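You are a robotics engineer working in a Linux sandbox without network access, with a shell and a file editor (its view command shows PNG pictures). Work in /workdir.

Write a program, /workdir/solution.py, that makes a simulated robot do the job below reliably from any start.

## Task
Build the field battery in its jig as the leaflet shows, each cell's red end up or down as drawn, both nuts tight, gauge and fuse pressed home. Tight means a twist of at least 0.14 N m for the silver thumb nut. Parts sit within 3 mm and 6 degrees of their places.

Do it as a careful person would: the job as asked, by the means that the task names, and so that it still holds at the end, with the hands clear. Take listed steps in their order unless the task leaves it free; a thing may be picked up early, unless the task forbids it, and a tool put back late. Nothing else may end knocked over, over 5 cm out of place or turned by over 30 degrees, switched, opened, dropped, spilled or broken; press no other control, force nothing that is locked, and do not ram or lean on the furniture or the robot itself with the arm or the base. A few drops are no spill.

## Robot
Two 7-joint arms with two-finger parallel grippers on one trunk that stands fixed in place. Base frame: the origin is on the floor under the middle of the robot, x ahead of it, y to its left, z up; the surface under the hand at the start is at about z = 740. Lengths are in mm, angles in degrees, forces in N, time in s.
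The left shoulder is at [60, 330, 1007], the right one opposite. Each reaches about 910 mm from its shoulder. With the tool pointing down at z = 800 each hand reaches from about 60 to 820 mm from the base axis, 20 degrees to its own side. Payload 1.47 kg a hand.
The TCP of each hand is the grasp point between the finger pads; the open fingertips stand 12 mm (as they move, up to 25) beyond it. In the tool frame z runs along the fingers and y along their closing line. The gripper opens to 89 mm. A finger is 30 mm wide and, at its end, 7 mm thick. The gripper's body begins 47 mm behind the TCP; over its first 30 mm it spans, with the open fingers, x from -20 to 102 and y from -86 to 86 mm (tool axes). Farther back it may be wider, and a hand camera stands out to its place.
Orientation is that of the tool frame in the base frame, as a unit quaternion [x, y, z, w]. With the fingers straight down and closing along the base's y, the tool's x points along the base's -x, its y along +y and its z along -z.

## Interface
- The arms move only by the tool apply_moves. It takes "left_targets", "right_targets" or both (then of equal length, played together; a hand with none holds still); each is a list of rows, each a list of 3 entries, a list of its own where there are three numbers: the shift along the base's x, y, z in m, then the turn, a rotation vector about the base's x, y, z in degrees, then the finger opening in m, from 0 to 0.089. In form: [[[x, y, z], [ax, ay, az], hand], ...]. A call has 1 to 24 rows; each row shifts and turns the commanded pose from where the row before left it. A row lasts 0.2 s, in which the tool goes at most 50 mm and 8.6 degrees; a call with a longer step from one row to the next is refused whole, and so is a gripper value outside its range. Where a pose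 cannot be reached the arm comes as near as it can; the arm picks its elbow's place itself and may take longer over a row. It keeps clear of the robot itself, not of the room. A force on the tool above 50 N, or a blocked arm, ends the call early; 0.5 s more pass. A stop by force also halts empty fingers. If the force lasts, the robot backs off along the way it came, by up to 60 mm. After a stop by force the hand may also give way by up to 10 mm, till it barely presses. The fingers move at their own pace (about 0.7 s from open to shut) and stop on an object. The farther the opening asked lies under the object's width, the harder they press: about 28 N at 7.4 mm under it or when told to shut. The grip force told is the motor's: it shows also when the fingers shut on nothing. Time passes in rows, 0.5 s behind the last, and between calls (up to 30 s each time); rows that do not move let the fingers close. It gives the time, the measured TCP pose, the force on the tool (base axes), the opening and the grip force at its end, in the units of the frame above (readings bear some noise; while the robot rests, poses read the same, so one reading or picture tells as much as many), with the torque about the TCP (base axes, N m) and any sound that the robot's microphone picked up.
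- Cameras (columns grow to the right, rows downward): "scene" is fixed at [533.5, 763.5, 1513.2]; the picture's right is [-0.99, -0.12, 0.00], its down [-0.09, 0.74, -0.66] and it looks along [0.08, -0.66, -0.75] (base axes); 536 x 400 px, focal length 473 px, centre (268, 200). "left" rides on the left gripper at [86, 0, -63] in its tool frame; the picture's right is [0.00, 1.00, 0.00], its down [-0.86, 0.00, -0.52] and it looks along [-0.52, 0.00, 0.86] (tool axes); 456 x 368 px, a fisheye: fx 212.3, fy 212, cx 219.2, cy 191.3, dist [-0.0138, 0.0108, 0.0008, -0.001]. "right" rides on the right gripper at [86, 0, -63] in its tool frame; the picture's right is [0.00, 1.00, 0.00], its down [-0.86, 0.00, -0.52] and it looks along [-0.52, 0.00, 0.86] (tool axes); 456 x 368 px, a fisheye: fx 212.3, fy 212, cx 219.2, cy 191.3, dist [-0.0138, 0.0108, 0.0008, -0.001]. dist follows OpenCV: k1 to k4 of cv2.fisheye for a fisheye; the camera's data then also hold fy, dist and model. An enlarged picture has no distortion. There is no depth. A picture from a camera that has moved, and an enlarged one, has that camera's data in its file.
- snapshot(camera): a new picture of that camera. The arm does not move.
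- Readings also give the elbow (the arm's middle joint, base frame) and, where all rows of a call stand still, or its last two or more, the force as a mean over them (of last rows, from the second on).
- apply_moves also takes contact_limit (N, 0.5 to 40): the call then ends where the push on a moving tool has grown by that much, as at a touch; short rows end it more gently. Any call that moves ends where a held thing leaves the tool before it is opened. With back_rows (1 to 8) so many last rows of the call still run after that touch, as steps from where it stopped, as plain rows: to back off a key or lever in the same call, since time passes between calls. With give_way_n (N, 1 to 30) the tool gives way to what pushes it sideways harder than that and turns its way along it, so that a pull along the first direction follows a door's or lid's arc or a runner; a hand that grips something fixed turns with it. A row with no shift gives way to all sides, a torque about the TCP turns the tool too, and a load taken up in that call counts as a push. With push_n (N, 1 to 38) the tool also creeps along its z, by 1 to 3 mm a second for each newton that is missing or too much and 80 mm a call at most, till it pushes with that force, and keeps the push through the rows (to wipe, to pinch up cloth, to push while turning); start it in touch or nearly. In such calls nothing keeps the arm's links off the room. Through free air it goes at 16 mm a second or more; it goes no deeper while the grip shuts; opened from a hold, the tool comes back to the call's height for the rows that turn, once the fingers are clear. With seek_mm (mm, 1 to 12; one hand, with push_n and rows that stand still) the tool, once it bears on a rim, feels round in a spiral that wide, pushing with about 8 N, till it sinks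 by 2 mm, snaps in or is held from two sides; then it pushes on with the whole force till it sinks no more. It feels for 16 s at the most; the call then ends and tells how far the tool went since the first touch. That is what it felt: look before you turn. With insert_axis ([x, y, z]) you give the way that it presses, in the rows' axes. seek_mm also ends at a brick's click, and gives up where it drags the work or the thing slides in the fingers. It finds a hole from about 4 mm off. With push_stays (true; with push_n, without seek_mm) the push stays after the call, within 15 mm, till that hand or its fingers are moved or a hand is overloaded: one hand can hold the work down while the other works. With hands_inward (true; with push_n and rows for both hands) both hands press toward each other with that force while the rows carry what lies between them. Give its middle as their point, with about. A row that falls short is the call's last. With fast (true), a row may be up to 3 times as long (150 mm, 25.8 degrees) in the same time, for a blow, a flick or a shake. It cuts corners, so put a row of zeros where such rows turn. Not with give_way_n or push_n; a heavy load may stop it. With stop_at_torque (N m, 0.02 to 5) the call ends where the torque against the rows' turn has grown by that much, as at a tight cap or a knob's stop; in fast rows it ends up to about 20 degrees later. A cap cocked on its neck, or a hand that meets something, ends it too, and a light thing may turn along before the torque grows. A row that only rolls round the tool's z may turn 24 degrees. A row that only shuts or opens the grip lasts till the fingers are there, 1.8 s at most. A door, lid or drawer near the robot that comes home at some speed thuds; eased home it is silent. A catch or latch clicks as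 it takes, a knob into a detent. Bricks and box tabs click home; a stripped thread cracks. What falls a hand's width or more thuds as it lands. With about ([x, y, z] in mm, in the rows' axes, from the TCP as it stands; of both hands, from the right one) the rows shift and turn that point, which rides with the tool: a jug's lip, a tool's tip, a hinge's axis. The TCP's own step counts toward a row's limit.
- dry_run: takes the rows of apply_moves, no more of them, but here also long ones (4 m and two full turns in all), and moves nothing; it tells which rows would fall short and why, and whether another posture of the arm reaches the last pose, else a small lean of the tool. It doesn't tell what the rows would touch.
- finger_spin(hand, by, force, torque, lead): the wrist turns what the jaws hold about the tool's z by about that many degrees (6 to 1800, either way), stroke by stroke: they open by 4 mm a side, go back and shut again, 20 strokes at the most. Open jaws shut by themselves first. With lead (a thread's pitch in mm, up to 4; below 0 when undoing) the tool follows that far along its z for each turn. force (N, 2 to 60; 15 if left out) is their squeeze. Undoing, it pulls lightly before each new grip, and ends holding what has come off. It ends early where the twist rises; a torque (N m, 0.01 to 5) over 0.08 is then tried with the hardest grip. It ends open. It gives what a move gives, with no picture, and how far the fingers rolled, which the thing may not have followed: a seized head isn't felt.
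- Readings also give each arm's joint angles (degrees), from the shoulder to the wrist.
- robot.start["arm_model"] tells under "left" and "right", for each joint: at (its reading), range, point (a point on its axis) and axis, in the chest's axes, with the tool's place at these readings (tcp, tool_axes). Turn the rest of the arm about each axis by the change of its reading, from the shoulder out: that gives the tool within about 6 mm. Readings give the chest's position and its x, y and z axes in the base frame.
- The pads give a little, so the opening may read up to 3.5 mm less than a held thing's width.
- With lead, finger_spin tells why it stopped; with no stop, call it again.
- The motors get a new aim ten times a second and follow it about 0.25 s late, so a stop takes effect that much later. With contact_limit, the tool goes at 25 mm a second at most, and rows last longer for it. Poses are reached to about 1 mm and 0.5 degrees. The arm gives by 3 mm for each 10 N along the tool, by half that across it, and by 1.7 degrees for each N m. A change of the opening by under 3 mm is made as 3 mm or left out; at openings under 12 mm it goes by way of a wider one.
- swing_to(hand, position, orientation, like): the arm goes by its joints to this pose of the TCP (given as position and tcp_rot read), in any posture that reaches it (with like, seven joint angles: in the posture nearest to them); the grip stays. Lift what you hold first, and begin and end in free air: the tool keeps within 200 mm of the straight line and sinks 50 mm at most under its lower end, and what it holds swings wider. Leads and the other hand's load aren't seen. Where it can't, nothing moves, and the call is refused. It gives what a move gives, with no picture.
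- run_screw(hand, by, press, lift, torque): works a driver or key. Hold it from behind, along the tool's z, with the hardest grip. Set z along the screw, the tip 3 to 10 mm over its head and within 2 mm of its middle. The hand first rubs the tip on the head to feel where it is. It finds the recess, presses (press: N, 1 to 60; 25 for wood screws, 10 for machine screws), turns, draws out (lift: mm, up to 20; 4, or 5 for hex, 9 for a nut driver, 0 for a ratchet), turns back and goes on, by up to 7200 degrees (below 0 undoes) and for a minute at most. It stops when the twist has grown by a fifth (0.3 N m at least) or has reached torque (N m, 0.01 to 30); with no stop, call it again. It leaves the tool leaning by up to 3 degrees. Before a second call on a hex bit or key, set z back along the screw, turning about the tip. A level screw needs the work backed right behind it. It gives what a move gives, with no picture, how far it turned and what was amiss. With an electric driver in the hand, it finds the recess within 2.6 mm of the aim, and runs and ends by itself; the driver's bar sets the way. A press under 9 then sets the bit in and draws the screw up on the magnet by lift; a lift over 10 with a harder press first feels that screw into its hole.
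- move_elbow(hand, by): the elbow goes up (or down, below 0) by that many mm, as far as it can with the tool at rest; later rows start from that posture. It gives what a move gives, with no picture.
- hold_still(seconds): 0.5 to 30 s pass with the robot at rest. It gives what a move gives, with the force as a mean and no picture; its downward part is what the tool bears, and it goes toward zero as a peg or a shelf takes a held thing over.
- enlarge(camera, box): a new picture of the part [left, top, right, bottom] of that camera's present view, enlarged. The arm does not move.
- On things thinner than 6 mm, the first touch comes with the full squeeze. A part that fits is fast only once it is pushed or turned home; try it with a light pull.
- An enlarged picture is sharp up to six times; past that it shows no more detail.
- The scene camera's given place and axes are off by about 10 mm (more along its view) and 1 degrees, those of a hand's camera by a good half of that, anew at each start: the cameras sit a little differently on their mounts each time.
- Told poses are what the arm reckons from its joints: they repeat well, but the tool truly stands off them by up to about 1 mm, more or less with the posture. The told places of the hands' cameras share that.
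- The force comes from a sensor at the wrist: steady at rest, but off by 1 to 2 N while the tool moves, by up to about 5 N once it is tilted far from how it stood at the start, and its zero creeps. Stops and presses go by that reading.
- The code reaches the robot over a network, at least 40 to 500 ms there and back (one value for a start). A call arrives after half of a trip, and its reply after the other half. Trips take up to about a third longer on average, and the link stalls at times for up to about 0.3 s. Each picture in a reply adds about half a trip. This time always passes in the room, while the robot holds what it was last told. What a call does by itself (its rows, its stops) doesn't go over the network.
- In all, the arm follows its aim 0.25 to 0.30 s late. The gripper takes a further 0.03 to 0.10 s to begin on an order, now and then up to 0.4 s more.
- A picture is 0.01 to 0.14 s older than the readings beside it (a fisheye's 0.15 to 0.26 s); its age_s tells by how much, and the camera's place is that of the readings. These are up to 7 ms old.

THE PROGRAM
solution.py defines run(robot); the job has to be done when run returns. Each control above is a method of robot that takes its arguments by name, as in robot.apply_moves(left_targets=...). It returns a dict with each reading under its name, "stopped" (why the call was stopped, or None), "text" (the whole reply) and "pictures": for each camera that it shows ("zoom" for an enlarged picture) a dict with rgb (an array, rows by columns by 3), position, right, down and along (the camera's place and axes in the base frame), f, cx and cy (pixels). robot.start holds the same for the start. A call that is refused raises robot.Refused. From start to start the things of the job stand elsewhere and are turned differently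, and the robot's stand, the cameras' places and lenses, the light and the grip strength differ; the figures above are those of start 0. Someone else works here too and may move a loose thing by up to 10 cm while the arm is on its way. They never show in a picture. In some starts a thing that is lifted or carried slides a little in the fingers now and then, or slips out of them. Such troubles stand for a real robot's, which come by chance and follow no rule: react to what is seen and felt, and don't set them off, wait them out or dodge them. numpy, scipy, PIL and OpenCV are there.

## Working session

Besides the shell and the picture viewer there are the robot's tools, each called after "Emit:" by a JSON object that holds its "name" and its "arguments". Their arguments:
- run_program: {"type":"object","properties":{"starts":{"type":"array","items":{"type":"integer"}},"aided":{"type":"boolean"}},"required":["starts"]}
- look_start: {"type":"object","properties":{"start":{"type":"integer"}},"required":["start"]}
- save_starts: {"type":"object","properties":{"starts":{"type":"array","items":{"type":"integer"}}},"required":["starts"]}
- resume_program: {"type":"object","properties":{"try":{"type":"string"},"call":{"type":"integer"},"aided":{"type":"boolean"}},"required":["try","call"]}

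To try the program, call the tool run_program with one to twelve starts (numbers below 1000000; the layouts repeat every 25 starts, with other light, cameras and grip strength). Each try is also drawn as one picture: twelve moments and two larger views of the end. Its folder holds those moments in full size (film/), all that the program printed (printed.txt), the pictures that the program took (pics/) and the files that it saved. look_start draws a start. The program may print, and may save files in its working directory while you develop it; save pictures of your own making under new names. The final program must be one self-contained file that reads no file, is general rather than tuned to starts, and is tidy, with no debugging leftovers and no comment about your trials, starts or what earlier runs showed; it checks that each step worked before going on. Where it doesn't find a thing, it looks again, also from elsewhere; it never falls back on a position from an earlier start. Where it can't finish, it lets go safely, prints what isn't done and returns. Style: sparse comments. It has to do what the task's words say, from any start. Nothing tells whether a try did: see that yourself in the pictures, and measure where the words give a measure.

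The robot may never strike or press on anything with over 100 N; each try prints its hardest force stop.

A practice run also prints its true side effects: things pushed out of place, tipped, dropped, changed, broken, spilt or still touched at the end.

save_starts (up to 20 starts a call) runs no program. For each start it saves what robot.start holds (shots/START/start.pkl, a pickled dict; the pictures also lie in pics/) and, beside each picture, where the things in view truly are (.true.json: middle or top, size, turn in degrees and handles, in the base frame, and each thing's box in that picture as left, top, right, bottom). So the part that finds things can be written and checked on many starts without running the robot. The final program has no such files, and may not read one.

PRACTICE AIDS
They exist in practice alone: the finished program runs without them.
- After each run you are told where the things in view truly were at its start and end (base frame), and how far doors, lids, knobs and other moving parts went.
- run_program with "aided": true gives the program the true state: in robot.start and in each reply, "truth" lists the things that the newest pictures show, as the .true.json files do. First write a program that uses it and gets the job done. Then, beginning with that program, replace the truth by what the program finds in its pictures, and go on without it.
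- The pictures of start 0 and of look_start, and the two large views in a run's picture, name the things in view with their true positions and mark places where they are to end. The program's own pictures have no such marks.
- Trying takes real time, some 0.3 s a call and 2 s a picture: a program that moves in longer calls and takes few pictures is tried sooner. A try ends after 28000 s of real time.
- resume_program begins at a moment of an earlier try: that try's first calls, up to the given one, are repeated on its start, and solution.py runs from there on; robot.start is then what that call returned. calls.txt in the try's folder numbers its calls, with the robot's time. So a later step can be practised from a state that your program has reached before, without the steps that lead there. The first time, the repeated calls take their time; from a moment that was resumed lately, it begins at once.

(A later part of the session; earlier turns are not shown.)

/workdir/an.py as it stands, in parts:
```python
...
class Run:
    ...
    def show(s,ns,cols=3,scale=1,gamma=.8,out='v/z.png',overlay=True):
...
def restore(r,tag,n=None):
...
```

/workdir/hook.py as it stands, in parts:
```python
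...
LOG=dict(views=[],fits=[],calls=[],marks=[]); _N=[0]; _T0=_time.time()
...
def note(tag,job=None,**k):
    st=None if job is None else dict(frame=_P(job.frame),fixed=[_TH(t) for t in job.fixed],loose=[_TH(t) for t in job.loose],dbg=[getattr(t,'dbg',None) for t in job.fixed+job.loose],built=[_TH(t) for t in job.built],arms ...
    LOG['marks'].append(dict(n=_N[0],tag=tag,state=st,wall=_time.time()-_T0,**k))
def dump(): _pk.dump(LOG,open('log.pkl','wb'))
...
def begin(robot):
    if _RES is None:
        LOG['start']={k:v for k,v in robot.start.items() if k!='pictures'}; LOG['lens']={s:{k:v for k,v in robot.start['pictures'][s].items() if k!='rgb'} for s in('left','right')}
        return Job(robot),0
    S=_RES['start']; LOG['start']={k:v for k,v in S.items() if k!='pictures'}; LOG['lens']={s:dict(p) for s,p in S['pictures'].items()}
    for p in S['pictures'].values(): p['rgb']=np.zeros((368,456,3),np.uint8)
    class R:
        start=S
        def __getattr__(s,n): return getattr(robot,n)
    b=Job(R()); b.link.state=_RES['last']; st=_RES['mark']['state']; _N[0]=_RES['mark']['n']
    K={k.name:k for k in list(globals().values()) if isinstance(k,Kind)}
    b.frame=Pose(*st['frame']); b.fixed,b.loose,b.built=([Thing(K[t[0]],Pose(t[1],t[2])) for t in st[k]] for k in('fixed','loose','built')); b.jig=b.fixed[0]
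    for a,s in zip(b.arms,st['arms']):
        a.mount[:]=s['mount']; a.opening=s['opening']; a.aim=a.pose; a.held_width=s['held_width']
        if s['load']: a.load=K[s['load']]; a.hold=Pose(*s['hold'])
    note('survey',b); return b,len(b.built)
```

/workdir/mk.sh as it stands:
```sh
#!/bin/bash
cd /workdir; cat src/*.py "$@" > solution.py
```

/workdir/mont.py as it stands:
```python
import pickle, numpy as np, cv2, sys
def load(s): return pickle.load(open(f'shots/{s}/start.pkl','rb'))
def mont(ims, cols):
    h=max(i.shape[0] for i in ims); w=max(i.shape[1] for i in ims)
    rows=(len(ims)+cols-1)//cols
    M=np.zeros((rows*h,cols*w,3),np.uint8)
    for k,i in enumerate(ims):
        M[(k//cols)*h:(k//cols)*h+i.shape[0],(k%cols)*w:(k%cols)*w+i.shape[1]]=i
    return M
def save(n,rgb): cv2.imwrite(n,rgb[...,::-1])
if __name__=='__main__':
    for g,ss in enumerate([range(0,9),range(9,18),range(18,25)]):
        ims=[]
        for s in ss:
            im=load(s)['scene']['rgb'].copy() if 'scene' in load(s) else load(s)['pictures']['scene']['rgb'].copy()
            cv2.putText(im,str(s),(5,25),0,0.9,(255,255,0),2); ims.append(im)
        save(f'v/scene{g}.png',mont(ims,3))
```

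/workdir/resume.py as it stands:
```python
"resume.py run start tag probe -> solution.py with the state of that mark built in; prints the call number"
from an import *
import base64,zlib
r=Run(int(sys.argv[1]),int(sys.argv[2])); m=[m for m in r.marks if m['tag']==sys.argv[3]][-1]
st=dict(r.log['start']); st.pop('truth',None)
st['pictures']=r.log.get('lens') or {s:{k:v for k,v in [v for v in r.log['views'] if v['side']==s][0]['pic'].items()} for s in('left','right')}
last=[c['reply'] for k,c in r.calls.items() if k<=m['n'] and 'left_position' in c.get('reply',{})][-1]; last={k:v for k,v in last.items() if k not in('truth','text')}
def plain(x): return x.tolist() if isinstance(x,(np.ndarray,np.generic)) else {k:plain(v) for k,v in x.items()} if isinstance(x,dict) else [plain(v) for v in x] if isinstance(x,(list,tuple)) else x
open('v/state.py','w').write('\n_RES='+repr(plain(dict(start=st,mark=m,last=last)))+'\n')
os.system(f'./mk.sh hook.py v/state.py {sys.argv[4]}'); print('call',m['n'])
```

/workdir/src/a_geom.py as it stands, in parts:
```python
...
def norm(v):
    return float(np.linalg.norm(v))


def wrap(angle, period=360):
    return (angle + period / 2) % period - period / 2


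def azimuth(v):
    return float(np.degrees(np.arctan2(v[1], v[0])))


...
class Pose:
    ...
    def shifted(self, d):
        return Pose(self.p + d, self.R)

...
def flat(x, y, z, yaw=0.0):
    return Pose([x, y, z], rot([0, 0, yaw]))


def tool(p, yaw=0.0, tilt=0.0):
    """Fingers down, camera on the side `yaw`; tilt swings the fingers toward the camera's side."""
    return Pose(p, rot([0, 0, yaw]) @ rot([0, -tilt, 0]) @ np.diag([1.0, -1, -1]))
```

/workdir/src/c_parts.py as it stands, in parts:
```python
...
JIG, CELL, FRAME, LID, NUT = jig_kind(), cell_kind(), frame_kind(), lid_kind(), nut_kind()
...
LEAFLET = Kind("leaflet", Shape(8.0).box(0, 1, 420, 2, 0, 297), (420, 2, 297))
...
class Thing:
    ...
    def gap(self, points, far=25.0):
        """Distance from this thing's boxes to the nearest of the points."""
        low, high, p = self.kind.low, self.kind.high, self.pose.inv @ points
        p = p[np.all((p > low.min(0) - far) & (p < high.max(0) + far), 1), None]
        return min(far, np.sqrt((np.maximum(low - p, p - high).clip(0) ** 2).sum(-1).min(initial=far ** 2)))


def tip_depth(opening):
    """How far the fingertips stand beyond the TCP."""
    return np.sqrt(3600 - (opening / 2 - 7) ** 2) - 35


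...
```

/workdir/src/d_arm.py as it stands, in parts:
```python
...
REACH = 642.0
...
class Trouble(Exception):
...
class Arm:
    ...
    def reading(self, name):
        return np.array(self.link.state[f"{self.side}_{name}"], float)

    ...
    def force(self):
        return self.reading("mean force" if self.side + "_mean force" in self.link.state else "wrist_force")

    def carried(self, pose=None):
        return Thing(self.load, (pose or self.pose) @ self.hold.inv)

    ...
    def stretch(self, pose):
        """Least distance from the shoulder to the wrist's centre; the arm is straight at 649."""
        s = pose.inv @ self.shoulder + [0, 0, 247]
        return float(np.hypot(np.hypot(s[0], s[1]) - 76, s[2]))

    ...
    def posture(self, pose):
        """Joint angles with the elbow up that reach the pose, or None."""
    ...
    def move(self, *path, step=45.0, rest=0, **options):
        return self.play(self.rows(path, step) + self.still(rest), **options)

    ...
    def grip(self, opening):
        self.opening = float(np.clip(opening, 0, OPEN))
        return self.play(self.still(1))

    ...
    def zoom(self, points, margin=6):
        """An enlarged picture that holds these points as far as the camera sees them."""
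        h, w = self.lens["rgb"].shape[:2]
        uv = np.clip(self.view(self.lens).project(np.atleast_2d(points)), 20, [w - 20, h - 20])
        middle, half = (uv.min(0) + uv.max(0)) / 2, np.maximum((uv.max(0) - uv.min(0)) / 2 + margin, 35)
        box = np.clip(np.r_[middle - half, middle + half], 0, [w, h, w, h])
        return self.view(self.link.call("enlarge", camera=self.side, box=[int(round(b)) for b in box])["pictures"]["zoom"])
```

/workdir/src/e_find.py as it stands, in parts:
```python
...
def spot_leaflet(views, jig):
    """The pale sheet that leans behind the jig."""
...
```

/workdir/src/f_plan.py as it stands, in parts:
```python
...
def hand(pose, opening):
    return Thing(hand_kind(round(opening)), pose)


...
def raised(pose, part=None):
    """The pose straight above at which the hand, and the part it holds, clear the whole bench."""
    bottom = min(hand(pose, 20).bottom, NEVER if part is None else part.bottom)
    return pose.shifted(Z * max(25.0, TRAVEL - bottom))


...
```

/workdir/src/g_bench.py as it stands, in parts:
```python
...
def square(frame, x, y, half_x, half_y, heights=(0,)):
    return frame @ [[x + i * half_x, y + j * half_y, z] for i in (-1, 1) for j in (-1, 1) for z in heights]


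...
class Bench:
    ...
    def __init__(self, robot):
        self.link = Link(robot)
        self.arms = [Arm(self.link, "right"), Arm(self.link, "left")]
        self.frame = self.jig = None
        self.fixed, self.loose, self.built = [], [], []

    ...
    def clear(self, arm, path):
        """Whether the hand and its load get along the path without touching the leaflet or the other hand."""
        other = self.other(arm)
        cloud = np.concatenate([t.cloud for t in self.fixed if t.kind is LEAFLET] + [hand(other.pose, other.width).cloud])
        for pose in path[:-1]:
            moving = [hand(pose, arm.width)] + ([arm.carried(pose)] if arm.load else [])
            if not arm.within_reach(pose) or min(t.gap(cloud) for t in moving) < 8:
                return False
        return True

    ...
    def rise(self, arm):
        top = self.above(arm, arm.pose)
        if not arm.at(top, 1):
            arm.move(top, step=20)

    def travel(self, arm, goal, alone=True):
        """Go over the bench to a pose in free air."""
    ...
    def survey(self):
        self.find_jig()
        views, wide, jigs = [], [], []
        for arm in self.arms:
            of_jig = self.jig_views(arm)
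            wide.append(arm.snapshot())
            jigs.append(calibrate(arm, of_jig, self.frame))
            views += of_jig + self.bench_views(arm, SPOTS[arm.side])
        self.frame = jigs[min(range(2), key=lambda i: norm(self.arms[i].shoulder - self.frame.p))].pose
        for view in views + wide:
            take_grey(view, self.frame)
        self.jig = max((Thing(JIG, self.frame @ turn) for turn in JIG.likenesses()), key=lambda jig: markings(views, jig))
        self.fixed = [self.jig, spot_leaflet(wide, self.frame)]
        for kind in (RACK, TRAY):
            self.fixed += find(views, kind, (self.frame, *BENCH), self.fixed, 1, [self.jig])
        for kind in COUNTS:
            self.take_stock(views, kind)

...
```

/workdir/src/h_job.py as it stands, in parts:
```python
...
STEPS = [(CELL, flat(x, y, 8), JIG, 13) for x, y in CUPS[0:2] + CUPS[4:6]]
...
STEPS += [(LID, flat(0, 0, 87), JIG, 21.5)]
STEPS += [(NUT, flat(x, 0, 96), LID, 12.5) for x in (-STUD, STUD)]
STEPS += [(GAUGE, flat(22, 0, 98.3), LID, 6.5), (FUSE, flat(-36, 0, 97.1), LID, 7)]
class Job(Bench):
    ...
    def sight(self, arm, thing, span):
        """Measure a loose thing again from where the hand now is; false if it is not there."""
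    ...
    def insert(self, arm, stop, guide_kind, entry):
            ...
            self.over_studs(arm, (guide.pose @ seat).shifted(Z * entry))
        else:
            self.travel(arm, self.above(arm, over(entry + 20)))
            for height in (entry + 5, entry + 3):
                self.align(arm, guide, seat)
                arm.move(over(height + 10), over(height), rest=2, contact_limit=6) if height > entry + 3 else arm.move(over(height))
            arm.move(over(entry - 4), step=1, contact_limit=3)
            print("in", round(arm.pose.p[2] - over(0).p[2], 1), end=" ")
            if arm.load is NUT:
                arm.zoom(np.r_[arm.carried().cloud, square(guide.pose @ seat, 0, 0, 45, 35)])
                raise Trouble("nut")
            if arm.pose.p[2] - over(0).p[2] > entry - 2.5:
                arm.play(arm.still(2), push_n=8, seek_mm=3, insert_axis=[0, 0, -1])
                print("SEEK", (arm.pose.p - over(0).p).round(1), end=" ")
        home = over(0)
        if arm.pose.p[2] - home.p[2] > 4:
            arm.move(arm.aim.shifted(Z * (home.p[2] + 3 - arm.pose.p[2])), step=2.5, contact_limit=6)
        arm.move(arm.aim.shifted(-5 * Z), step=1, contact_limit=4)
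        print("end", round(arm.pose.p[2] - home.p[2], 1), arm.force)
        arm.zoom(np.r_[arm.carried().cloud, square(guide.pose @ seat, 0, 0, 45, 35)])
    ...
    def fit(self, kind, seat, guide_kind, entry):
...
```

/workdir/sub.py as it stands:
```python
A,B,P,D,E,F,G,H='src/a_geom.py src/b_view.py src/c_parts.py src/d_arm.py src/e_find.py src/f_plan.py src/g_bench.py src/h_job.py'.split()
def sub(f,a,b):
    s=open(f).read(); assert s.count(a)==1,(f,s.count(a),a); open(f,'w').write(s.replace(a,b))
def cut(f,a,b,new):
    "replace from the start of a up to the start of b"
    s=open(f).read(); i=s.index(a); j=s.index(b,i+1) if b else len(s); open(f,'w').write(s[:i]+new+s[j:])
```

```bash
cd /workdir && ls runs/016* runs/016*/film runs/016*/pics | head -80; cat runs/016*/printed.txt | cut -c1-220; cat dev.py | head -80
```

```text
runs/016_start0:
calls.txt
film
film.png
log.pkl
pics
printed.txt
solution.py

runs/016_start0/film:
00_839s.png
01_884s.png
02_884s.png
03_934s.png
04_934s.png
05_984s.png
06_984s.png
07_1037s.png
08_1037s.png
09_1093s.png
10_1093s.png
11_1123s.png

runs/016_start0/pics:
507_zoom.json
507_zoom.png
509_zoom.json
509_zoom.png
516_zoom.json
516_zoom.png
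533_zoom.json
533_zoom.png
549_zoom.json
549_zoom.png
566_zoom.json
566_zoom.png
583_zoom.json
583_zoom.png
600_zoom.json
600_zoom.png
616_zoom.json
616_zoom.png
633_zoom.json
633_zoom.png
[726.01022957 162.98381578 847.97429611] [([726.0, 163.0, 848.0], -129.0, [842.0, 854.0])]
0 10.7 [ 0.1 -0.3 -0.2] 0.01 > -60 [-0.1 -0.6 -0.1] 0.0   [([726.0, 163.0, 847.0], 110.0, [841.0, 853.0])]
1 13.4 [-0.2 -0.6 -0.2] 0.0 > -60 [-0.2 -1.7 -0.1] -0.01   
2 13.8 [-0.2 -0.6 -0.1] 0.0 > -60 [-2.3 -2.3  0.2] 0.01   
3 13.7 [-0.3 -0.6 -0.2] -0.01 > -60 [-2.2 -2.3  0.4] 0.02   [([725.0, 164.0, 847.0], 119.0, [841.0, 853.0])]
4 10.0 [-0.5 -0.4  0. ] 0.0 > -60 [-1.9 -2.5  0.1] 0.0   
5 13.4 [-0.4 -0.5 -0.6] 0.0 > -60 [-0.3 -2.  -0.2] -0.01   
6 13.4 [-0.2 -0.5 -0.3] 0.01 > -60 [-2.  -2.8  0.3] 0.02   [([726.0, 164.0, 846.0], 121.0, [840.0, 852.0])]
7 11.2 [-0.2 -0.5 -0.2] 0.0 > -60 [-2.  -2.8  0.1] 0.02   
8 14.2 [-0.2 -0.4 -0.3] -0.01 > -60 [-2.2 -1.2 -0.4] -0.01   
9 13.2 [-0.2 -0.5 -0.2] 0.0 > -60 [-0.7 -0.8 -0.3] -0.02   [([726.0, 164.0, 845.0], 132.0, [839.0, 851.0])]
10 13.8 [-0.4 -0.6 -0.2] -0.01 > -60 [-2.7 -0.7  0.3] -0.02   
11 9.4 [ 0.4 -2.2 -0.3] -0.01 > -60 [-2.2 -2.1  0. ] 0.01   
12 13.5 [-0.2 -0.5 -0.2] -0.01 > -60 [-0.7 -2.6 -0.3] -0.01   [([726.0, 164.0, 844.0], 143.0, [838.0, 850.0])]
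13 13.4 [-0.2 -0.3 -0.6] 0.0 > -60 [-1.6 -1.6 -0.2] 0.0   
14 13.3 [-0.4 -0.3  2.1] 0.01 > -60 [-2.2 -1.   2.6] 0.02   
15 10.1 [-0.1 -0.7 -0.4] 0.01 > -60 [-1.  -2.9 -0.2] -0.01   [([726.0, 164.0, 843.0], 144.0, [837.0, 849.0])]
16 13.5 [ 0.1 -0.4 -0.2] 0.01 > -60 [-2.8 -2.5 -0.2] 0.02   
17 13.7 [-0.5 -0.3 -0.2] -0.01 > -60 [-1.9 -3.  -0.2] 0.03   
18 10.8 [-0.3 -0.4 -0.2] 0.0 > -60 [-1.   1.1  0.1] 0.02   [([726.0, 163.0, 843.0], 146.0, [837.0, 849.0])]
19 13.9 [-0.3 -0.5 -0.4] 0.0 > -60 [-0.6 -0.7  0. ] -0.02   
20 13.4 [-0.4 -0.3 -0.3] -0.01 > -60 [-1.6 -0.8 -0.2] -0.01   
21 13.8 [ 1.  -2.4 -0.3] 0.02 > -60 [-1.4 -1.1 -0.1] 0.01   [([726.0, 164.0, 842.0], 157.0, [836.0, 848.0])]
import glob,pickle,sys,os,json,time
for f in sorted(glob.glob('/workdir/src/*.py')): exec(compile(open(f).read(),f,'exec'))
from mont import mont,save,load
np.set_printoptions(precision=2,suppress=True,linewidth=200)
def rundir(n,s=''): return glob.glob(f'/workdir/runs/{n:03d}*{s}')[0] if s=='' else f'/workdir/runs/{n:03d}_start{s}'
def getlog(n,s=''): return pickle.load(open(rundir(n,s)+'/log.pkl','rb'))
def draw(view,things,scale=2,covers=(),gamma=1,label=None):
    im=cv2.resize((255*(view.rgb/255.)**gamma).astype(np.uint8),None,fx=scale,fy=scale,interpolation=cv2.INTER_CUBIC)
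    for t in things:
        P,uv,n=visible_edges(view,t,covers)
        for u in uv: cv2.circle(im,tuple(np.round(((u+.5)*scale-.5)*8).astype(int)),5,(0,255,255),-1,cv2.LINE_AA,3)
    if label: cv2.putText(im,label,(3,14),0,.5,(255,255,0),1)
    return im
def ortho(view,pose,xr,yr,res=0.25):
    xs=np.arange(xr[0],xr[1],res); ys=np.arange(yr[1],yr[0],-res)
    G=np.stack(np.meshgrid(xs,ys),-1); G=np.concatenate([G,0*G[...,:1]],-1)
    return cv2.remap(view.rgb,view.project(pose@G).astype(np.float32),None,cv2.INTER_CUBIC)
```

```bash
cd /workdir && cat > t.py <<'E'
from an import *
r=Run(16,0)
for n,c in r.calls.items():
    if c['name']=='enlarge':
        T=c['reply'].get('truth',[])
        print(n,[(t['name'][:8],t['centre'],t['tilt'],t['foot_top_z']) for t in T if ('lid' in t['name'] or 'block' in t['name'] or 'frame' in t['name'])])
print(c['reply'].keys())
print([t for t in r.calls[list(r.V)[-1]]['reply']['truth'] if 'lid' in t['name']])
r.show(list(r.V)[-6:],3,0.9,overlay=False)
E
python t.py
```

```text
457 [('orange f', [708.0, 79.0, 809.0], 0, [800.0, 818.0]), ('red cont', [720.0, 132.0, 820.0], 0, [813.0, 827.0]), ('blue con', [708.0, 79.0, 820.0], 0, [813.0, 827.0]), ('black co', [696.0, 27.0, 820.0], 0, [813.0, 827.0]), ('pack lid', [708.0, 79.0, 836.0], 0, [827.0, 845.0])]
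464 [('orange f', [708.0, 80.0, 809.0], 0, [800.0, 818.0]), ('red cont', [720.0, 132.0, 820.0], 0, [813.0, 827.0]), ('blue con', [708.0, 80.0, 820.0], 0, [813.0, 827.0]), ('black co', [696.0, 27.0, 820.0], 0, [813.0, 827.0]), ('pack lid', [708.0, 79.0, 836.0], 0, [827.0, 845.0])]
480 [('orange f', [707.0, 80.0, 809.0], 0, [800.0, 818.0]), ('red cont', [719.0, 133.0, 820.0], 0, [813.0, 827.0]), ('blue con', [708.0, 80.0, 820.0], 0, [813.0, 827.0]), ('black co', [696.0, 27.0, 820.0], 0, [813.0, 827.0]), ('pack lid', [707.0, 79.0, 836.0], 0, [827.0, 845.0])]
496 [('orange f', [707.0, 80.0, 809.0], 0, [800.0, 818.0]), ('red cont', [719.0, 133.0, 820.0], 0, [813.0, 827.0]), ('blue con', [708.0, 80.0, 820.0], 0, [813.0, 827.0]), ('black co', [696.0, 28.0, 820.0], 0, [813.0, 827.0]), ('pack lid', [707.0, 80.0, 836.0], 0, [827.0, 845.0])]
512 [('orange f', [707.0, 80.0, 809.0], 0, [800.0, 818.0]), ('red cont', [719.0, 133.0, 820.0], 0, [813.0, 827.0]), ('blue con', [708.0, 80.0, 820.0], 0, [813.0, 827.0]), ('black co', [696.0, 28.0, 820.0], 0, [813.0, 827.0]), ('pack lid', [707.0, 80.0, 836.0], 0, [827.0, 845.0])]
528 [('orange f', [707.0, 80.0, 809.0], 0, [800.0, 818.0]), ('red cont', [719.0, 133.0, 820.0], 0, [813.0, 827.0]), ('blue con', [708.0, 80.0, 820.0], 0, [813.0, 827.0]), ('black co', [696.0, 28.0, 820.0], 0, [813.0, 827.0]), ('pack lid', [707.0, 80.0, 836.0], 0, [827.0, 845.0])]
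544 [('orange f', [707.0, 80.0, 809.0], 0, [800.0, 818.0]), ('red cont', [719.0, 133.0, 820.0], 0, [813.0, 827.0]), ('blue con', [708.0, 80.0, 820.0], 0, [813.0, 827.0]), ('black co', [696.0, 28.0, 820.0], 0, [813.0, 827.0]), ('pack lid', [707.0, 80.0, 836.0], 0, [827.0, 845.0])]
560 [('orange f', [708.0, 80.0, 809.0], 0, [800.0, 818.0]), ('red cont', [720.0, 133.0, 820.0], 1, [813.0, 827.0]), ('blue con', [708.0, 80.0, 820.0], 0, [813.0, 827.0]), ('black co', [696.0, 28.0, 820.0], 0, [813.0, 827.0]), ('pack lid', [708.0, 80.0, 837.0], 1, [826.0, 847.0])]
576 [('orange f', [707.0, 80.0, 809.0], 0, [800.0, 818.0]), ('red cont', [719.0, 133.0, 820.0], 0, [813.0, 827.0]), ('blue con', [708.0, 80.0, 820.0], 0, [813.0, 827.0]), ('black co', [696.0, 28.0, 820.0], 0, [813.0, 827.0]), ('pack lid', [707.0, 80.0, 841.0], 4, [825.0, 857.0])]
dict_keys(['stopped', 'text', '3.95 times; it has an f, cx and cy of its own', 'truth'])
[{'name': 'pack lid', 'centre': [707.0, 80.0, 841.0], 'size': [196.0, 44.0, 18.0], 'yaw': -103.0, 'tilt': 4, 'foot_top_z': [825.0, 857.0]}]
```

View /workdir/v/z.png

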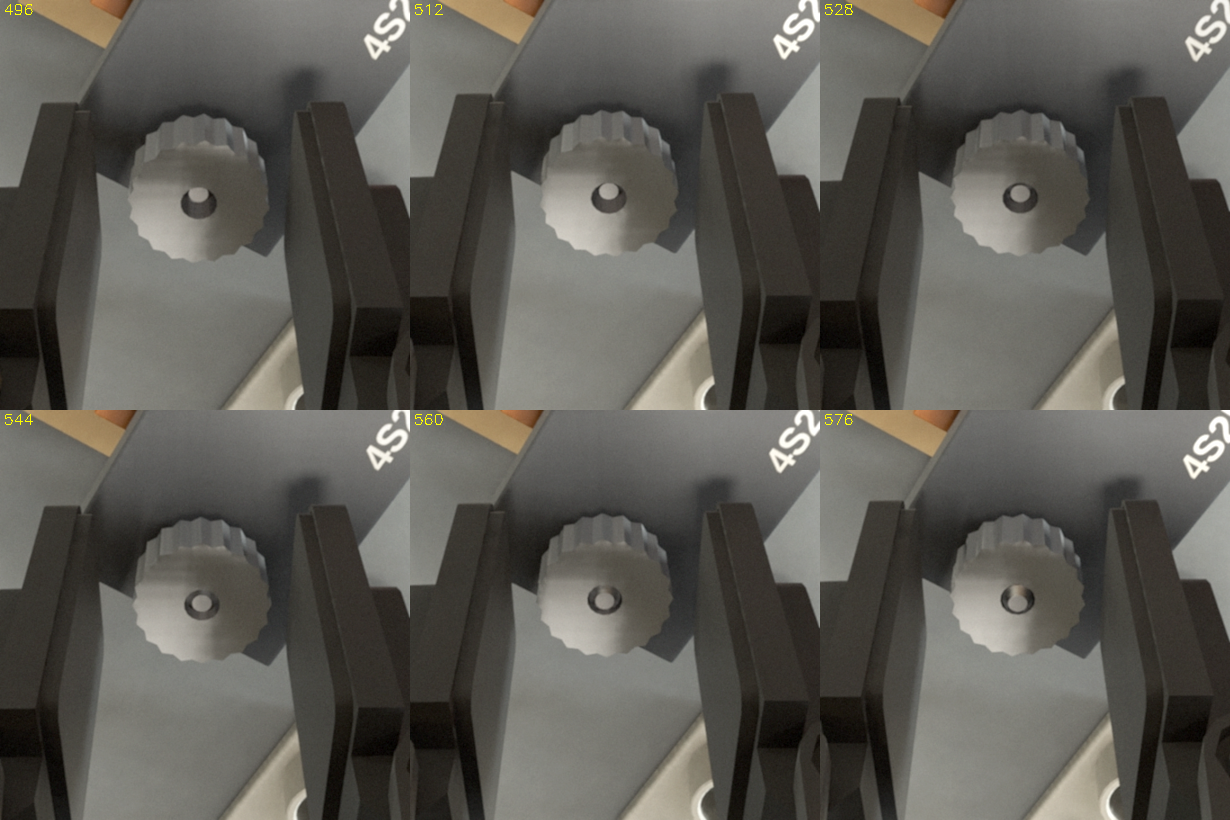

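```bash
cd /workdir && cat > src/i_nuts.py <<'E'

# ---------------------------------------------------------------- the nuts

PITCH = 0.8
TIGHT = 0.2


class Wrench:
    """A hand that turns a nut about its stud in strokes, from the yaw `first` clockwise to `last`."""

    def __init__(self, arm, nut, tilt):
        self.arm, self.nut, self.tilt = arm, nut, tilt
        R, corner = tool([0, 0, 0], 0, tilt).R, [-15.5, 0, tip_depth(NUT.size[0])]
        self.hold = Pose([min(7, tilt / 2) - 15.5, 0, 3] - R @ corner, R)
        self.first = self.last = self.yaw = 0.0
        self.zero = 0.0

    def pose(self, yaw):
        return flat(*self.nut.pose.p, yaw).shifted(Z * PITCH * (yaw - self.first) / 360) @ self.hold

    def widen(self, cloud):
        """Find the widest stroke that the arm reaches, and return its angle."""
        arm = self.arm

        def possible(yaw):
            pose = flat(*self.nut.pose.p, yaw) @ self.hold
            return 280 < arm.stretch(pose) < REACH - 4 and hand(pose, 32).gap(cloud) > 8

        heading = azimuth(self.nut.middle - arm.shoulder)
        good = np.array([heading + a for a in range(-120, 121, 5) if possible(heading + a)])
        run = max(np.split(good, np.flatnonzero(np.diff(good) > 6) + 1), key=len)
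        if len(run) < 2:
            return 0.0
        middle, half = (run[0] + run[-1]) / 2, min(80, (run[-1] - run[0]) / 2)
        self.first, self.last, self.yaw = middle + half, middle - half, middle
        poses = [self.pose(self.first), self.pose(self.last), raised(self.pose(middle))]
        return 2 * half * all(arm.stretch(p) < REACH and arm.posture(p) is not None for p in poses)

    def turn(self, yaw, **options):
        path = [self.pose(a) for a in np.linspace(self.yaw, yaw, int(abs(yaw - self.yaw) / 8) + 2)[1:]]
        reply = self.arm.move(*path, **options)
        self.yaw = self.yaw + wrap(self.arm.pose.yaw - self.yaw - (yaw - self.yaw) / 2) + (yaw - self.yaw) / 2 if reply["stopped"] else yaw
        return reply

    def twist(self):
        lever = (self.arm.pose.p - self.nut.middle) / 1000
        return self.arm.reading("moment")[2] + np.cross(lever, self.arm.force)[2] - self.zero

    def regrip(self, squeeze):
        self.arm.grip(30)
        self.turn(self.first, rest=3)
        self.zero += self.twist()
        self.arm.grip(NUT.size[0] - squeeze)
        if abs(self.arm.width - NUT.size[0] + 1) > 3:
            raise Trouble("the nut is not between the fingers")

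    def run_down(self, most):
        """Turn lightly until the nut bears or has gone `most` degrees; returns the angle."""
        turned = 0.0
        while turned < most:
            self.regrip(3.5)
            stopped = self.turn(max(self.last, self.first + turned - most), rest=3, stop_at_torque=0.08)["stopped"]
            turned += self.first - self.yaw
            print(f"[{turned:.0f} {self.arm.reading('grasp_force')} {self.arm.force.round(1)} {self.twist():.2f}{'S' if stopped else ''}]", end="")
            if stopped or self.twist() > 0.07:
                break
        return turned

    def tighten(self):
        """Turn in small steps with a firm grip until the twist is there."""
        self.regrip(9)
        while self.yaw > max(self.last, self.first - 70):
            self.turn(self.yaw - 2, rest=3)
            print(f"{self.twist():.3f}", end=" ")
            if self.twist() >= TIGHT:
                return True
        return False


def wrench_for(arms, nut, cloud):
    """The way to turn the nut that has a useful stroke with the least lean."""
    for least in (90, 40):
        for tilt in range(0, 36, 5):
            wrenches = [Wrench(arm, nut, tilt) for arm in arms]
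            strokes = [wrench.widen(cloud) for wrench in wrenches]
            if max(strokes) >= least:
                return wrenches[int(np.argmax(strokes))]
    raise Trouble("no hand can turn the nut")
E
python - <<'E'
from sub import *
sub(H,'''            if arm.load is NUT:
                arm.zoom(np.r_[arm.carried().cloud, square(guide.pose @ seat, 0, 0, 45, 35)])
                raise Trouble("nut")
''','')
sub(H,'(NUT, flat(x, 0, 96), LID, 12.5)','(NUT, flat(x, 0, 102), LID, 6.5)')
s=open(H).read()
s+='''
    def screw(self, nut):
        wrench = wrench_for(self.arms, nut, np.concatenate([t.cloud for t in self.fixed if t.kind is LEAFLET]))
        arm = wrench.arm
        print("screw", arm.side, wrench.tilt, wrench.first - wrench.last, end=" ")
        arm.opening = 34
        self.travel(arm, raised(wrench.pose(wrench.yaw)))
        seat = nut.pose.p[2]
        for height, span in ((19, 3), (0, 2)):
            nut.pose = nut.pose.shifted(6 * Z)
            self.sight(arm, nut, span)
            nut.pose = nut.pose.shifted(-6 * Z)
            arm.move(wrench.pose(wrench.yaw).shifted(Z * height), rest=2, contact_limit=5)
        for _ in range(4):
            wrench.run_down(10 * 360)
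            if wrench.tighten():
                break
        arm.grip(32)
        arm.zoom(square(nut.pose, 0, 0, 20, 20, (0, 12)))
        self.rise(arm)
'''
open(H,'w').write(s)
E
cat > probe2.py <<'E'
def run(robot):
    b,k=begin(robot); a=b.arms[1]
    def tr():
        T=[c for c in LOG['calls'] if c['name']=='enlarge'][-1]['reply'].get('truth',[])
        print([(t['name'][:8],t['centre'],t['tilt']) for t in T if t['centre'][2]>830])
    try:
        a.move(a.aim.shifted(-10*Z),step=1,contact_limit=4)
        nut=Thing(NUT,b.jig.pose@flat(-86,0,96)); b.built.append(nut); a.load=None; a.grip(30); b.rise(a)
        note('nut1',b); b.screw(nut); tr(); note('tight1',b); dump()
        b.fit(*STEPS[14]); nut=b.built[-1]; nut.pose=nut.pose.shifted(-6*Z); note('nut2',b); tr()
        b.screw(nut); tr(); note('step15',b)
    except Trouble as e: print('TROUBLE',e); note('trouble',b)
    finally: dump()
E
python resume.py 14 0 trouble probe2.py && python - <<'E'
from an import *
r=Run(14,0); b=restore(r,'trouble')
for x in(-86,86):
    t=time.time(); w=wrench_for(b.arms,Thing(NUT,b.jig.pose@flat(x,0,96)),b.fixed[1].cloud); print(w.arm.side,w.tilt,w.first,w.last,w.pose(w.yaw),time.time()-t)
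E
```

```text
call 455
left 0 65.89646716938461 -94.10353283061539 [725.0, 163.0, 863.7] [178.6, -22.1, 0.0] 0.011507749557495117
right 5 107.36756791760591 -52.63243208239409 [688.2, -4.8, 865.0] [-173.6, -42.3, -7.6] 0.01533365249633789
```

Emit:
{"name": "resume_program", "arguments": {"try": "014_start0", "call": 455, "aided": true}}

```text
start 0: the program ran to its end; ended at 1356 s after 207 calls; force stops 0; side effects: pack lid is still touched; picture: runs/017_start0/film.png
truly, at the start (base frame, mm): lithium cell middle [728.0, 320.0, 772.0], turned -81.0 degrees; lithium cell middle [597.0, 223.0, 772.0], turned -92.0 degrees; lithium cell middle [616.0, 334.0, 778.0], turned -103.0 degrees; lithium cell middle [635.0, 460.0, 772.0], turned 95.0 degrees; lithium cell middle [745.0, 393.0, 772.0], turned 82.0 degrees; lithium cell middle [704.0, 415.0, 772.0], turned 4.0 degrees; lithium cell middle [864.0, 378.0, 772.0], turned 31.0 degrees; lithium cell middle [644.0, 279.0, 778.0], turned -103.0 degrees; orange frame middle [573.0, 91.0, 749.0], turned 88.0 degrees; red contact block middle [580.0, -56.0, 747.0], turned -78.0 degrees; blue contact block middle [560.0, -175.0, 747.0], turned -167.0 degrees; black contact block middle [386.0, -144.0, 747.0], turned 109.0 degrees; pack lid middle [478.0, 65.0, 749.0], turned -104.0 degrees; silver thumb nut middle [657.0, 218.0, 746.0], turned 39.0 degrees; silver thumb nut middle [604.0, 417.0, 746.0], turned -116.0 degrees; pack fuse middle [494.0, -72.0, 743.0], turned -104.0 degrees
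truly, at the end (base frame, mm): lithium cell middle [718.0, 58.0, 780.0], turned -127.0 degrees; lithium cell middle [734.0, 128.0, 780.0], turned -118.0 degrees; lithium cell middle [688.0, 65.0, 780.0], turned 66.0 degrees; lithium cell middle [703.0, 135.0, 780.0], turned 68.0 degrees; lithium cell middle [711.0, 23.0, 780.0], turned 96.0 degrees; lithium cell middle [680.0, 30.0, 780.0], turned -133.0 degrees; lithium cell middle [696.0, 100.0, 781.0], turned -102.0 degrees; orange frame middle [707.0, 78.0, 809.0], turned 78.0 degrees; red contact block middle [718.0, 130.0, 820.0], turned -102.0 degrees; blue contact block middle [707.0, 79.0, 820.0], turned -102.0 degrees; black contact block middle [696.0, 26.0, 820.0], turned 78.0 degrees; pack lid middle [706.0, 81.0, 845.0], turned -103.0 degrees; silver thumb nut middle [611.0, 83.0, 750.0], turned -10.0 degrees; silver thumb nut middle [726.0, 163.0, 840.0], turned -157.0 degrees; pack fuse middle [494.0, -72.0, 743.0], turned -104.0 degrees; charge gauge module middle [470.0, -168.0, 749.0], turned -44.0 degrees
screw left 0 160.0 0.68 0.66 [160 10.6 [-0.2 -0.2 -0.4] -0.01][320 10.7 [-0.1 -0.4 -0.2] -0.02][480 9.6 [-1.1 -0.5 -0.3] -0.02][640 11.1 [-0.7 -0.6 -0.2] -0.01][800 7.5 [-0.2 -0.2 -0.3] 0.00][960 10.5 [-1.  -0.4 -0.1] -0.03][1120 10.8 [-0.3 -0.5 -0.3] -0.01][1280 9.8 [-0.1 -0.4 -0.5] -0.00][1440 10.9 [-0.5 -0.2 -0.6] 0.01][1600 8.9 [-0.5 -0.8 -0.6] 0.02][1760 10.7 [-0.2 -0.4 -0.4] -0.01][1920 11.1 [-0.7 -0.5 -0.7] -0.02][2080 10.7 [-0.4 -0.4 -0.2] -0.00][2240 10.5 [-0.7 -0.7 -0.1] 0.01][2400 9.2 [-0.5 -0.5 -0.2] -0.01][2560 13.5 [-0.6 -0.2 -0.2] -0.01][2720 10.0 [-0.9 -0.7 -0.1] 0.00][2880 9.1 [-2.4 -1.7  0. ] 0.03][3040 11.3 [-0.6 -0.2 -0.5] 0.01][3200 13.6 [-0.3 -0.3 -0.6] 0.00][3360 10.5 [-0.4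 -0.6 -0.3] 0.01][3520 9.5 [-0.4 -0.4 -0.2] 0.01][3591 11.3 [-0.6 -0.5  0.1] -0.01S]0.040 0.050 0.040 0.040 0.030 0.030 0.030 0.040 -0.000 0.040 0.030 0.030 0.040 0.040 0.030 0.030 0.020 0.030 0.030 0.050 0.050 0.050 0.050 0.050 0.040 0.040 0.040 0.030 0.040 0.030 0.030 0.030 0.040 0.030 0.030 [21 9.9 [ 0.  -0.4 -0.3] -0.02S]0.010 0.050 0.040 0.050 0.050 0.050 0.040 0.040 0.030 0.050 0.040 0.150 0.120 0.060 0.080 0.070 0.050 -0.000 -0.030 0.010 0.100 0.180 0.240 [('pack lid', [706.0, 82.0, 850.0], 13), ('silver t', [726.0, 163.0, 840.0], 0)]
pick nut left 2.7 0.91 0.72 0.66 0.71 20.8 m0.8/0.86/0.89 a 0.38 m0.4/0.86/0.90 a 0.37 in 17.3 SEEK [-1.1 -3.5 15.7] end 15.6 [-0.3 -1.4  3.4]
[('pack lid', [706.0, 82.0, 846.0], 9), ('silver t', [685.0, -6.0, 877.0], 3), ('silver t', [726.0, 163.0, 840.0], 0)]
screw right 5 160.0 0.47 0.44 TROUBLE the nut is not between the fingers
```

```bash
cd /workdir && python - <<'E'
from sub import *
I='src/i_nuts.py'
cut(H,'    def screw(self, nut):',None,'''    def take_nut(self, nut):
        """Bring open fingers down round a nut on its stud."""
        wrench = wrench_for(self.arms, nut, self.jig.pose.p[2] + 96, self.leaflet.cloud)
        arm = wrench.arm
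        print("\\nscrew", arm.side, wrench.tilt, wrench.first - wrench.last, end=" ")
        for other in self.arms:
            self.rise(other)
        arm.opening = 34
        self.travel(arm, raised(wrench.pose(wrench.yaw)))
        for height, span in ((19, 3), (0, 2)):
            self.sight(arm, nut, span)
            arm.move(wrench.pose(wrench.yaw).shifted(Z * height), rest=2, contact_limit=5)
        return wrench
''')
sub(G,'self.fixed = [self.jig, spot_leaflet(wide, self.frame)]','self.leaflet = spot_leaflet(wide, self.frame)\n        self.fixed = [self.jig, self.leaflet]')
sub(G,'self.frame = self.jig = None','self.frame = self.jig = self.leaflet = None')
sub(G,"cloud = np.concatenate([t.cloud for t in self.fixed if t.kind is LEAFLET] + [hand(other.pose, other.width).cloud])","cloud = np.concatenate([t.cloud for t in (self.leaflet, hand(other.pose, other.width)) if t])")
sub('hook.py','b.jig=b.fixed[0]','b.jig,b.leaflet=b.fixed[:2]')
sub('an.py','b.jig=b.fixed[0]','b.jig,b.leaflet=b.fixed[:2]')
sub(I,'''    def __init__(self, arm, nut, tilt):
        self.arm, self.nut, self.tilt = arm, nut, tilt''','''    def __init__(self, arm, nut, floor, tilt):
        self.arm, self.nut, self.floor, self.tilt = arm, nut, floor, tilt''')
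sub(I,'''flat(*self.nut.pose.p, yaw).shifted(Z * PITCH * (yaw - self.first) / 360) @ self.hold''','''flat(*self.nut.pose.p[:2], self.floor + PITCH * wrap(yaw - (self.first + self.last) / 2) / 360, yaw) @ self.hold''')
sub(I,'pose = flat(*self.nut.pose.p, yaw) @ self.hold','pose = self.pose(yaw)')
sub(I,'def wrench_for(arms, nut, cloud):','def wrench_for(arms, nut, floor, cloud):')
sub(I,'Wrench(arm, nut, tilt) for','Wrench(arm, nut, floor, tilt) for')
sub(I,'''            turned += self.first - self.yaw
''','''            turned += self.first - self.yaw
            self.nut.pose = self.nut.pose.shifted(-Z * PITCH * (self.first - self.yaw) / 360)
''')
sub(I,'''    def tighten(self):''','''    def back_off(self, angle):
        while angle > 1:
            self.regrip(6, self.last)
            self.turn(min(self.first, self.last + angle))
            angle -= self.yaw - self.last

    def tighten(self, goal=TIGHT):''')
sub(I,'''def regrip(self, squeeze):
        self.arm.grip(30)
        self.turn(self.first, rest=3)''','''def regrip(self, squeeze, yaw):
        self.arm.grip(30)
        self.turn(yaw, rest=3)''')
sub(I,'self.regrip(3.5)','self.regrip(3.5, self.first)')
sub(I,'self.regrip(9)','self.regrip(9, self.first)')
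sub(I,'if self.twist() >= TIGHT','if self.twist() >= goal')
sub(I,'self.turn(self.yaw - 2, rest=3)','self.turn(self.yaw - 3, rest=3)')
sub(I,'{self.twist():.3f}','{self.twist():.2f}')
sub(I,'while turned < most:','while turned < most - 1:')
sub(I,'''print(f"[{turned:.0f} {self.arm.reading('grasp_force')} {self.arm.force.round(1)} {self.twist():.2f}{'S' if stopped else ''}]", end="")''','''print(f"[{turned:.0f} {norm(self.arm.force):.0f} {self.twist():.2f}{'S' if stopped else ''}]", end="")''')
E
cat > probe2.py <<'E'
def run(robot):
    b,k=begin(robot); a=b.arms[1]
    def tr(w):
        w.arm.grip(32); w.arm.zoom(square(w.nut.pose,0,0,25,25,(0,12)))
        T=LOG['calls'][-1]['reply'].get('truth',[])
        print([(t['name'][:8],t['centre'][2],t['tilt']) for t in T if t['centre'][2]>830])
    try:
        a.move(a.aim.shifted(-10*Z),step=1,contact_limit=4)
        b.built.append(Thing(NUT,b.jig.pose@flat(-86,0,102))); a.load=None; a.grip(30); b.rise(a)
        b.fit(*STEPS[14]); note('step15',b); A,B=b.built[-2:]
        w=b.take_nut(A); w.run_down(6*360); tr(w); note('A6',b)
        w=b.take_nut(B); w.run_down(8.5*360); tr(w); note('Bbear',b); dump()
        w.tighten(0.1); tr(w); w.back_off(120); tr(w); note('Bback',b)
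        w=b.take_nut(A); w.run_down(3*360); tr(w); w.tighten(0.2); tr(w); note('Atight',b); dump()
        w=b.take_nut(B); w.run_down(360); tr(w); w.tighten(0.2); tr(w); note('Btight',b)
        w=b.take_nut(A); w.tighten(0.2); tr(w); b.rise(w.arm); note('nuts',b)
    except Trouble as e: print('TROUBLE',e); note('trouble',b)
    finally: dump()
E
python resume.py 14 0 trouble probe2.py
```

```text
call 455
```

Emit:
{"name": "resume_program", "arguments": {"try": "014_start0", "call": 455, "aided": true}}

```text
start 0: the program ran to its end; ended at 1535 s after 310 calls; force stops 0; side effects: none; picture: runs/018_start0/film.png
truly, at the start (base frame, mm): lithium cell middle [728.0, 320.0, 772.0], turned -81.0 degrees; lithium cell middle [597.0, 223.0, 772.0], turned -92.0 degrees; lithium cell middle [616.0, 334.0, 778.0], turned -103.0 degrees; lithium cell middle [635.0, 460.0, 772.0], turned 95.0 degrees; lithium cell middle [745.0, 393.0, 772.0], turned 82.0 degrees; lithium cell middle [704.0, 415.0, 772.0], turned 4.0 degrees; lithium cell middle [864.0, 378.0, 772.0], turned 31.0 degrees; lithium cell middle [644.0, 279.0, 778.0], turned -103.0 degrees; orange frame middle [573.0, 91.0, 749.0], turned 88.0 degrees; red contact block middle [580.0, -56.0, 747.0], turned -78.0 degrees; blue contact block middle [560.0, -175.0, 747.0], turned -167.0 degrees; black contact block middle [386.0, -144.0, 747.0], turned 109.0 degrees; pack lid middle [478.0, 65.0, 749.0], turned -104.0 degrees; silver thumb nut middle [657.0, 218.0, 746.0], turned 39.0 degrees; silver thumb nut middle [604.0, 417.0, 746.0], turned -116.0 degrees; pack fuse middle [494.0, -72.0, 743.0], turned -104.0 degrees
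truly, at the end (base frame, mm): lithium cell middle [718.0, 59.0, 780.0], turned -127.0 degrees; lithium cell middle [734.0, 129.0, 780.0], turned -119.0 degrees; lithium cell middle [688.0, 66.0, 780.0], turned 66.0 degrees; lithium cell middle [704.0, 136.0, 780.0], turned 67.0 degrees; lithium cell middle [710.0, 23.0, 780.0], turned 95.0 degrees; lithium cell middle [679.0, 30.0, 780.0], turned -134.0 degrees; lithium cell middle [696.0, 101.0, 780.0], turned -103.0 degrees; orange frame middle [707.0, 80.0, 809.0], turned 77.0 degrees; red contact block middle [719.0, 132.0, 820.0], turned -103.0 degrees; blue contact block middle [707.0, 80.0, 820.0], turned -103.0 degrees; black contact block middle [695.0, 27.0, 820.0], turned 77.0 degrees; pack lid middle [707.0, 79.0, 836.0], turned -103.0 degrees; silver thumb nut middle [688.0, -4.0, 843.0], turned 0.0 degrees; silver thumb nut middle [726.0, 163.0, 843.0], turned 161.0 degrees; pack fuse middle [494.0, -72.0, 743.0], turned -104.0 degrees; charge gauge module middle [470.0, -168.0, 749.0], turned -44.0 degrees
pick nut left 2.7 0.9 0.72 0.66 0.73 20.8 m0.8/0.80/0.88 a 0.78 m0.7/0.84/0.91 a 0.79 in 2.3 end -0.0 [ 0.2 -0.6  0. ]

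screw left 0 160.0 0.73 0.7 [160 0 0.00][320 1 -0.04][480 0 0.00][640 1 -0.01][800 1 0.00][960 1 -0.02][1120 1 0.01][1280 0 -0.02][1440 1 0.00][1600 1 -0.01][1760 1 -0.03][1920 1 -0.03][2080 1 -0.02][2160 1 -0.00][('pack lid', 836.0, 0), ('silver t', 847.0, 0), ('silver t', 843.0, 0)]

screw right 5 160.0 0.74 0.7 [160 4 0.02][320 3 0.01][480 3 0.01][640 3 0.03][800 3 0.01][960 3 0.01][1120 4 0.03][1280 3 0.01][1440 3 0.03][1600 4 0.00][1760 2 -0.01][1920 4 0.02][2080 4 0.03][2207 2 -0.04S][('pack lid', 836.0, 0), ('silver t', 843.0, 0), ('silver t', 843.0, 0)]
0.03 0.01 0.04 0.04 0.03 0.04 0.05 0.05 0.02 0.04 0.03 -0.01 0.05 0.05 0.06 0.05 0.05 0.07 0.06 0.06 0.05 0.06 0.07 0.07 [('pack lid', 836.0, 0), ('silver t', 843.0, 0), ('silver t', 843.0, 0)]
[('pack lid', 836.0, 0), ('silver t', 843.0, 0), ('silver t', 843.0, 0)]

screw left 0 160.0 0.74 0.7 [21 1 -0.05S][('pack lid', 836.0, 0), ('silver t', 843.0, 0), ('silver t', 843.0, 0)]
0.03 0.04 0.04 0.04 0.03 0.03 0.04 0.05 0.04 0.06 0.06 0.06 0.06 0.07 0.03 0.04 0.01 -0.00 0.07 0.06 0.11 0.06 0.09 0.07 [('pack lid', 836.0, 0), ('silver t', 843.0, 0), ('silver t', 843.0, 0)]

screw right 5 160.0 0.76 0.77 [13 0 -0.05S][('pack lid', 836.0, 0), ('silver t', 843.0, 0), ('silver t', 843.0, 0)]
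0.04 0.04 -0.02 0.04 -0.01 0.04 0.05 0.05 0.05 0.05 0.05 0.05 0.05 0.06 0.06 0.07 0.06 0.07 0.08 0.07 0.07 0.07 0.02 0.08 [('pack lid', 836.0, 0), ('silver t', 843.0, 0), ('silver t', 843.0, 0)]

screw left 0 160.0 0.75 0.72 0.13 0.14 0.13 0.14 0.12 0.09 0.11 0.13 0.08 0.09 0.06 0.06 0.02 -0.05 0.04 0.10 0.14 0.12 0.12 0.12 0.11 0.10 0.08 0.08 [('pack lid', 836.0, 0), ('silver t', 843.0, 0), ('silver t', 843.0, 0)]
```

```bash
cd /workdir && python - <<'E'
from an import *
r=Run(18,0)
for n,c in r.calls.items():
    if c.get('reply',{}).get('stopped'): print(n,c['reply']['stopped'],c['reply']['text'][:900]); break
print([(m['tag'],m['n']) for m in r.marks])
print([k for k in c['reply']])
E
cat > probe2.py <<'E'
def run(robot):
    b,k=begin(robot); A,B=b.built[-2:]
    def tr(w):
        w.arm.grip(32); w.arm.zoom(square(w.nut.pose,0,0,25,25,(0,12)))
        T=LOG['calls'][-1]['reply'].get('truth',[])
        print([(t['name'][:8],t['centre'][2],t['tilt'],t['yaw']) for t in T if t['centre'][2]>830])
    def nip(w,T):
        for _ in range(4):
            w.regrip(9,w.first); a=w.arm
            r=a.move(*[w.pose(y) for y in np.linspace(w.first,w.last,49)[1:]],stop_at_torque=T)
            w.yaw=w.first+wrap(a.pose.yaw-w.first+90)-90
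            print(f"[{T} {w.first-w.yaw:.0f} {w.twist():.2f} {a.force.round()} {'S' if r['stopped'] else ''} {r.get('sound') or ''}]",end='')
            if r['stopped']: break
        tr(w)
    try:
        w=b.take_nut(B); nip(w,.1); nip(w,.15); nip(w,.2)
        w=b.take_nut(A); nip(w,.15); nip(w,.2)
        w=b.take_nut(B); nip(w,.2); b.rise(w.arm); note('tight',b); dump()
        w=b.take_nut(A)
        for T in(.2,.25,.3,.35,.4,.5,.6): nip(w,T)
    except Trouble as e: print('TROUBLE',e); note('trouble',b)
    finally: dump()
E
python resume.py 18 0 nuts probe2.py
```

```text
456 stopped in row 8 (left hand): the force on the tool changed by as much as was asked; the commanded pose now lies on the row's line, as far along as the tool got t: 841.2
left_position: [724.8, 163.5, 873.6]
left_tcp_rot: [0.991, -0.104, 0.089, 0.009]
left_wrist_force: [-0.2, -0.6, 0.1]
left_moment: [0.14, -0.02, 0.01]
left_gripper_width: 21.6
left_grasp_force: 26.2
left_joint angles: [-5.7, 43.6, 28.7, 77.6, -24.6, 54.2, 15.2]
left_elbow: [297.2, 327.9, 1187.9]
right_position: [250.5, -599.2, 1049.3]
right_tcp_rot: [0.906, -0.423, 0.001, 0.0]
right_wrist_force: [-0.2, 0.1, 0.2]
right_moment: [-0.04, -0.01, 0.01]
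right_gripper_width: 60.0
right_grasp_force: 0.1
right_joint angles: [-14.0, -35.4, -30.5, 130.1, -17.3, 81.7, 12.8]
right_elbow: [-74.9, -324.1, 1271.9]
left joints allow a turn about the tool's z of: [200.0, -190.0]
chest position: [0.1, 0.1, 1006.8]
chest axes: [[1.0, 0.0, 0.0], [0.0, 1.0, 0.0], [0.0, 0.0, 1.0]]
stopped in row 8 (left hand): the force on the tool changed by as much as was asked; the commanded pose now lies on the row'
[('survey', 455), ('step15', 481), ('A6', 544), ('Bbear', 609), ('Bback', 644), ('Atight', 686), ('Btight', 728), ('nuts', 765)]
['stopped', 'text', 't', 'left_position', 'left_tcp_rot', 'left_wrist_force', 'left_moment', 'left_gripper_width', 'left_grasp_force', 'left_joint angles', 'left_elbow', 'right_position', 'right_tcp_rot', 'right_wrist_force', 'right_moment', 'right_gripper_width', 'right_grasp_force', 'right_joint angles', 'right_elbow', "left joints allow a turn about the tool's z of", 'chest position', 'chest axes', 'stopped in row 8 (left hand)', 'truth']
call 765
```

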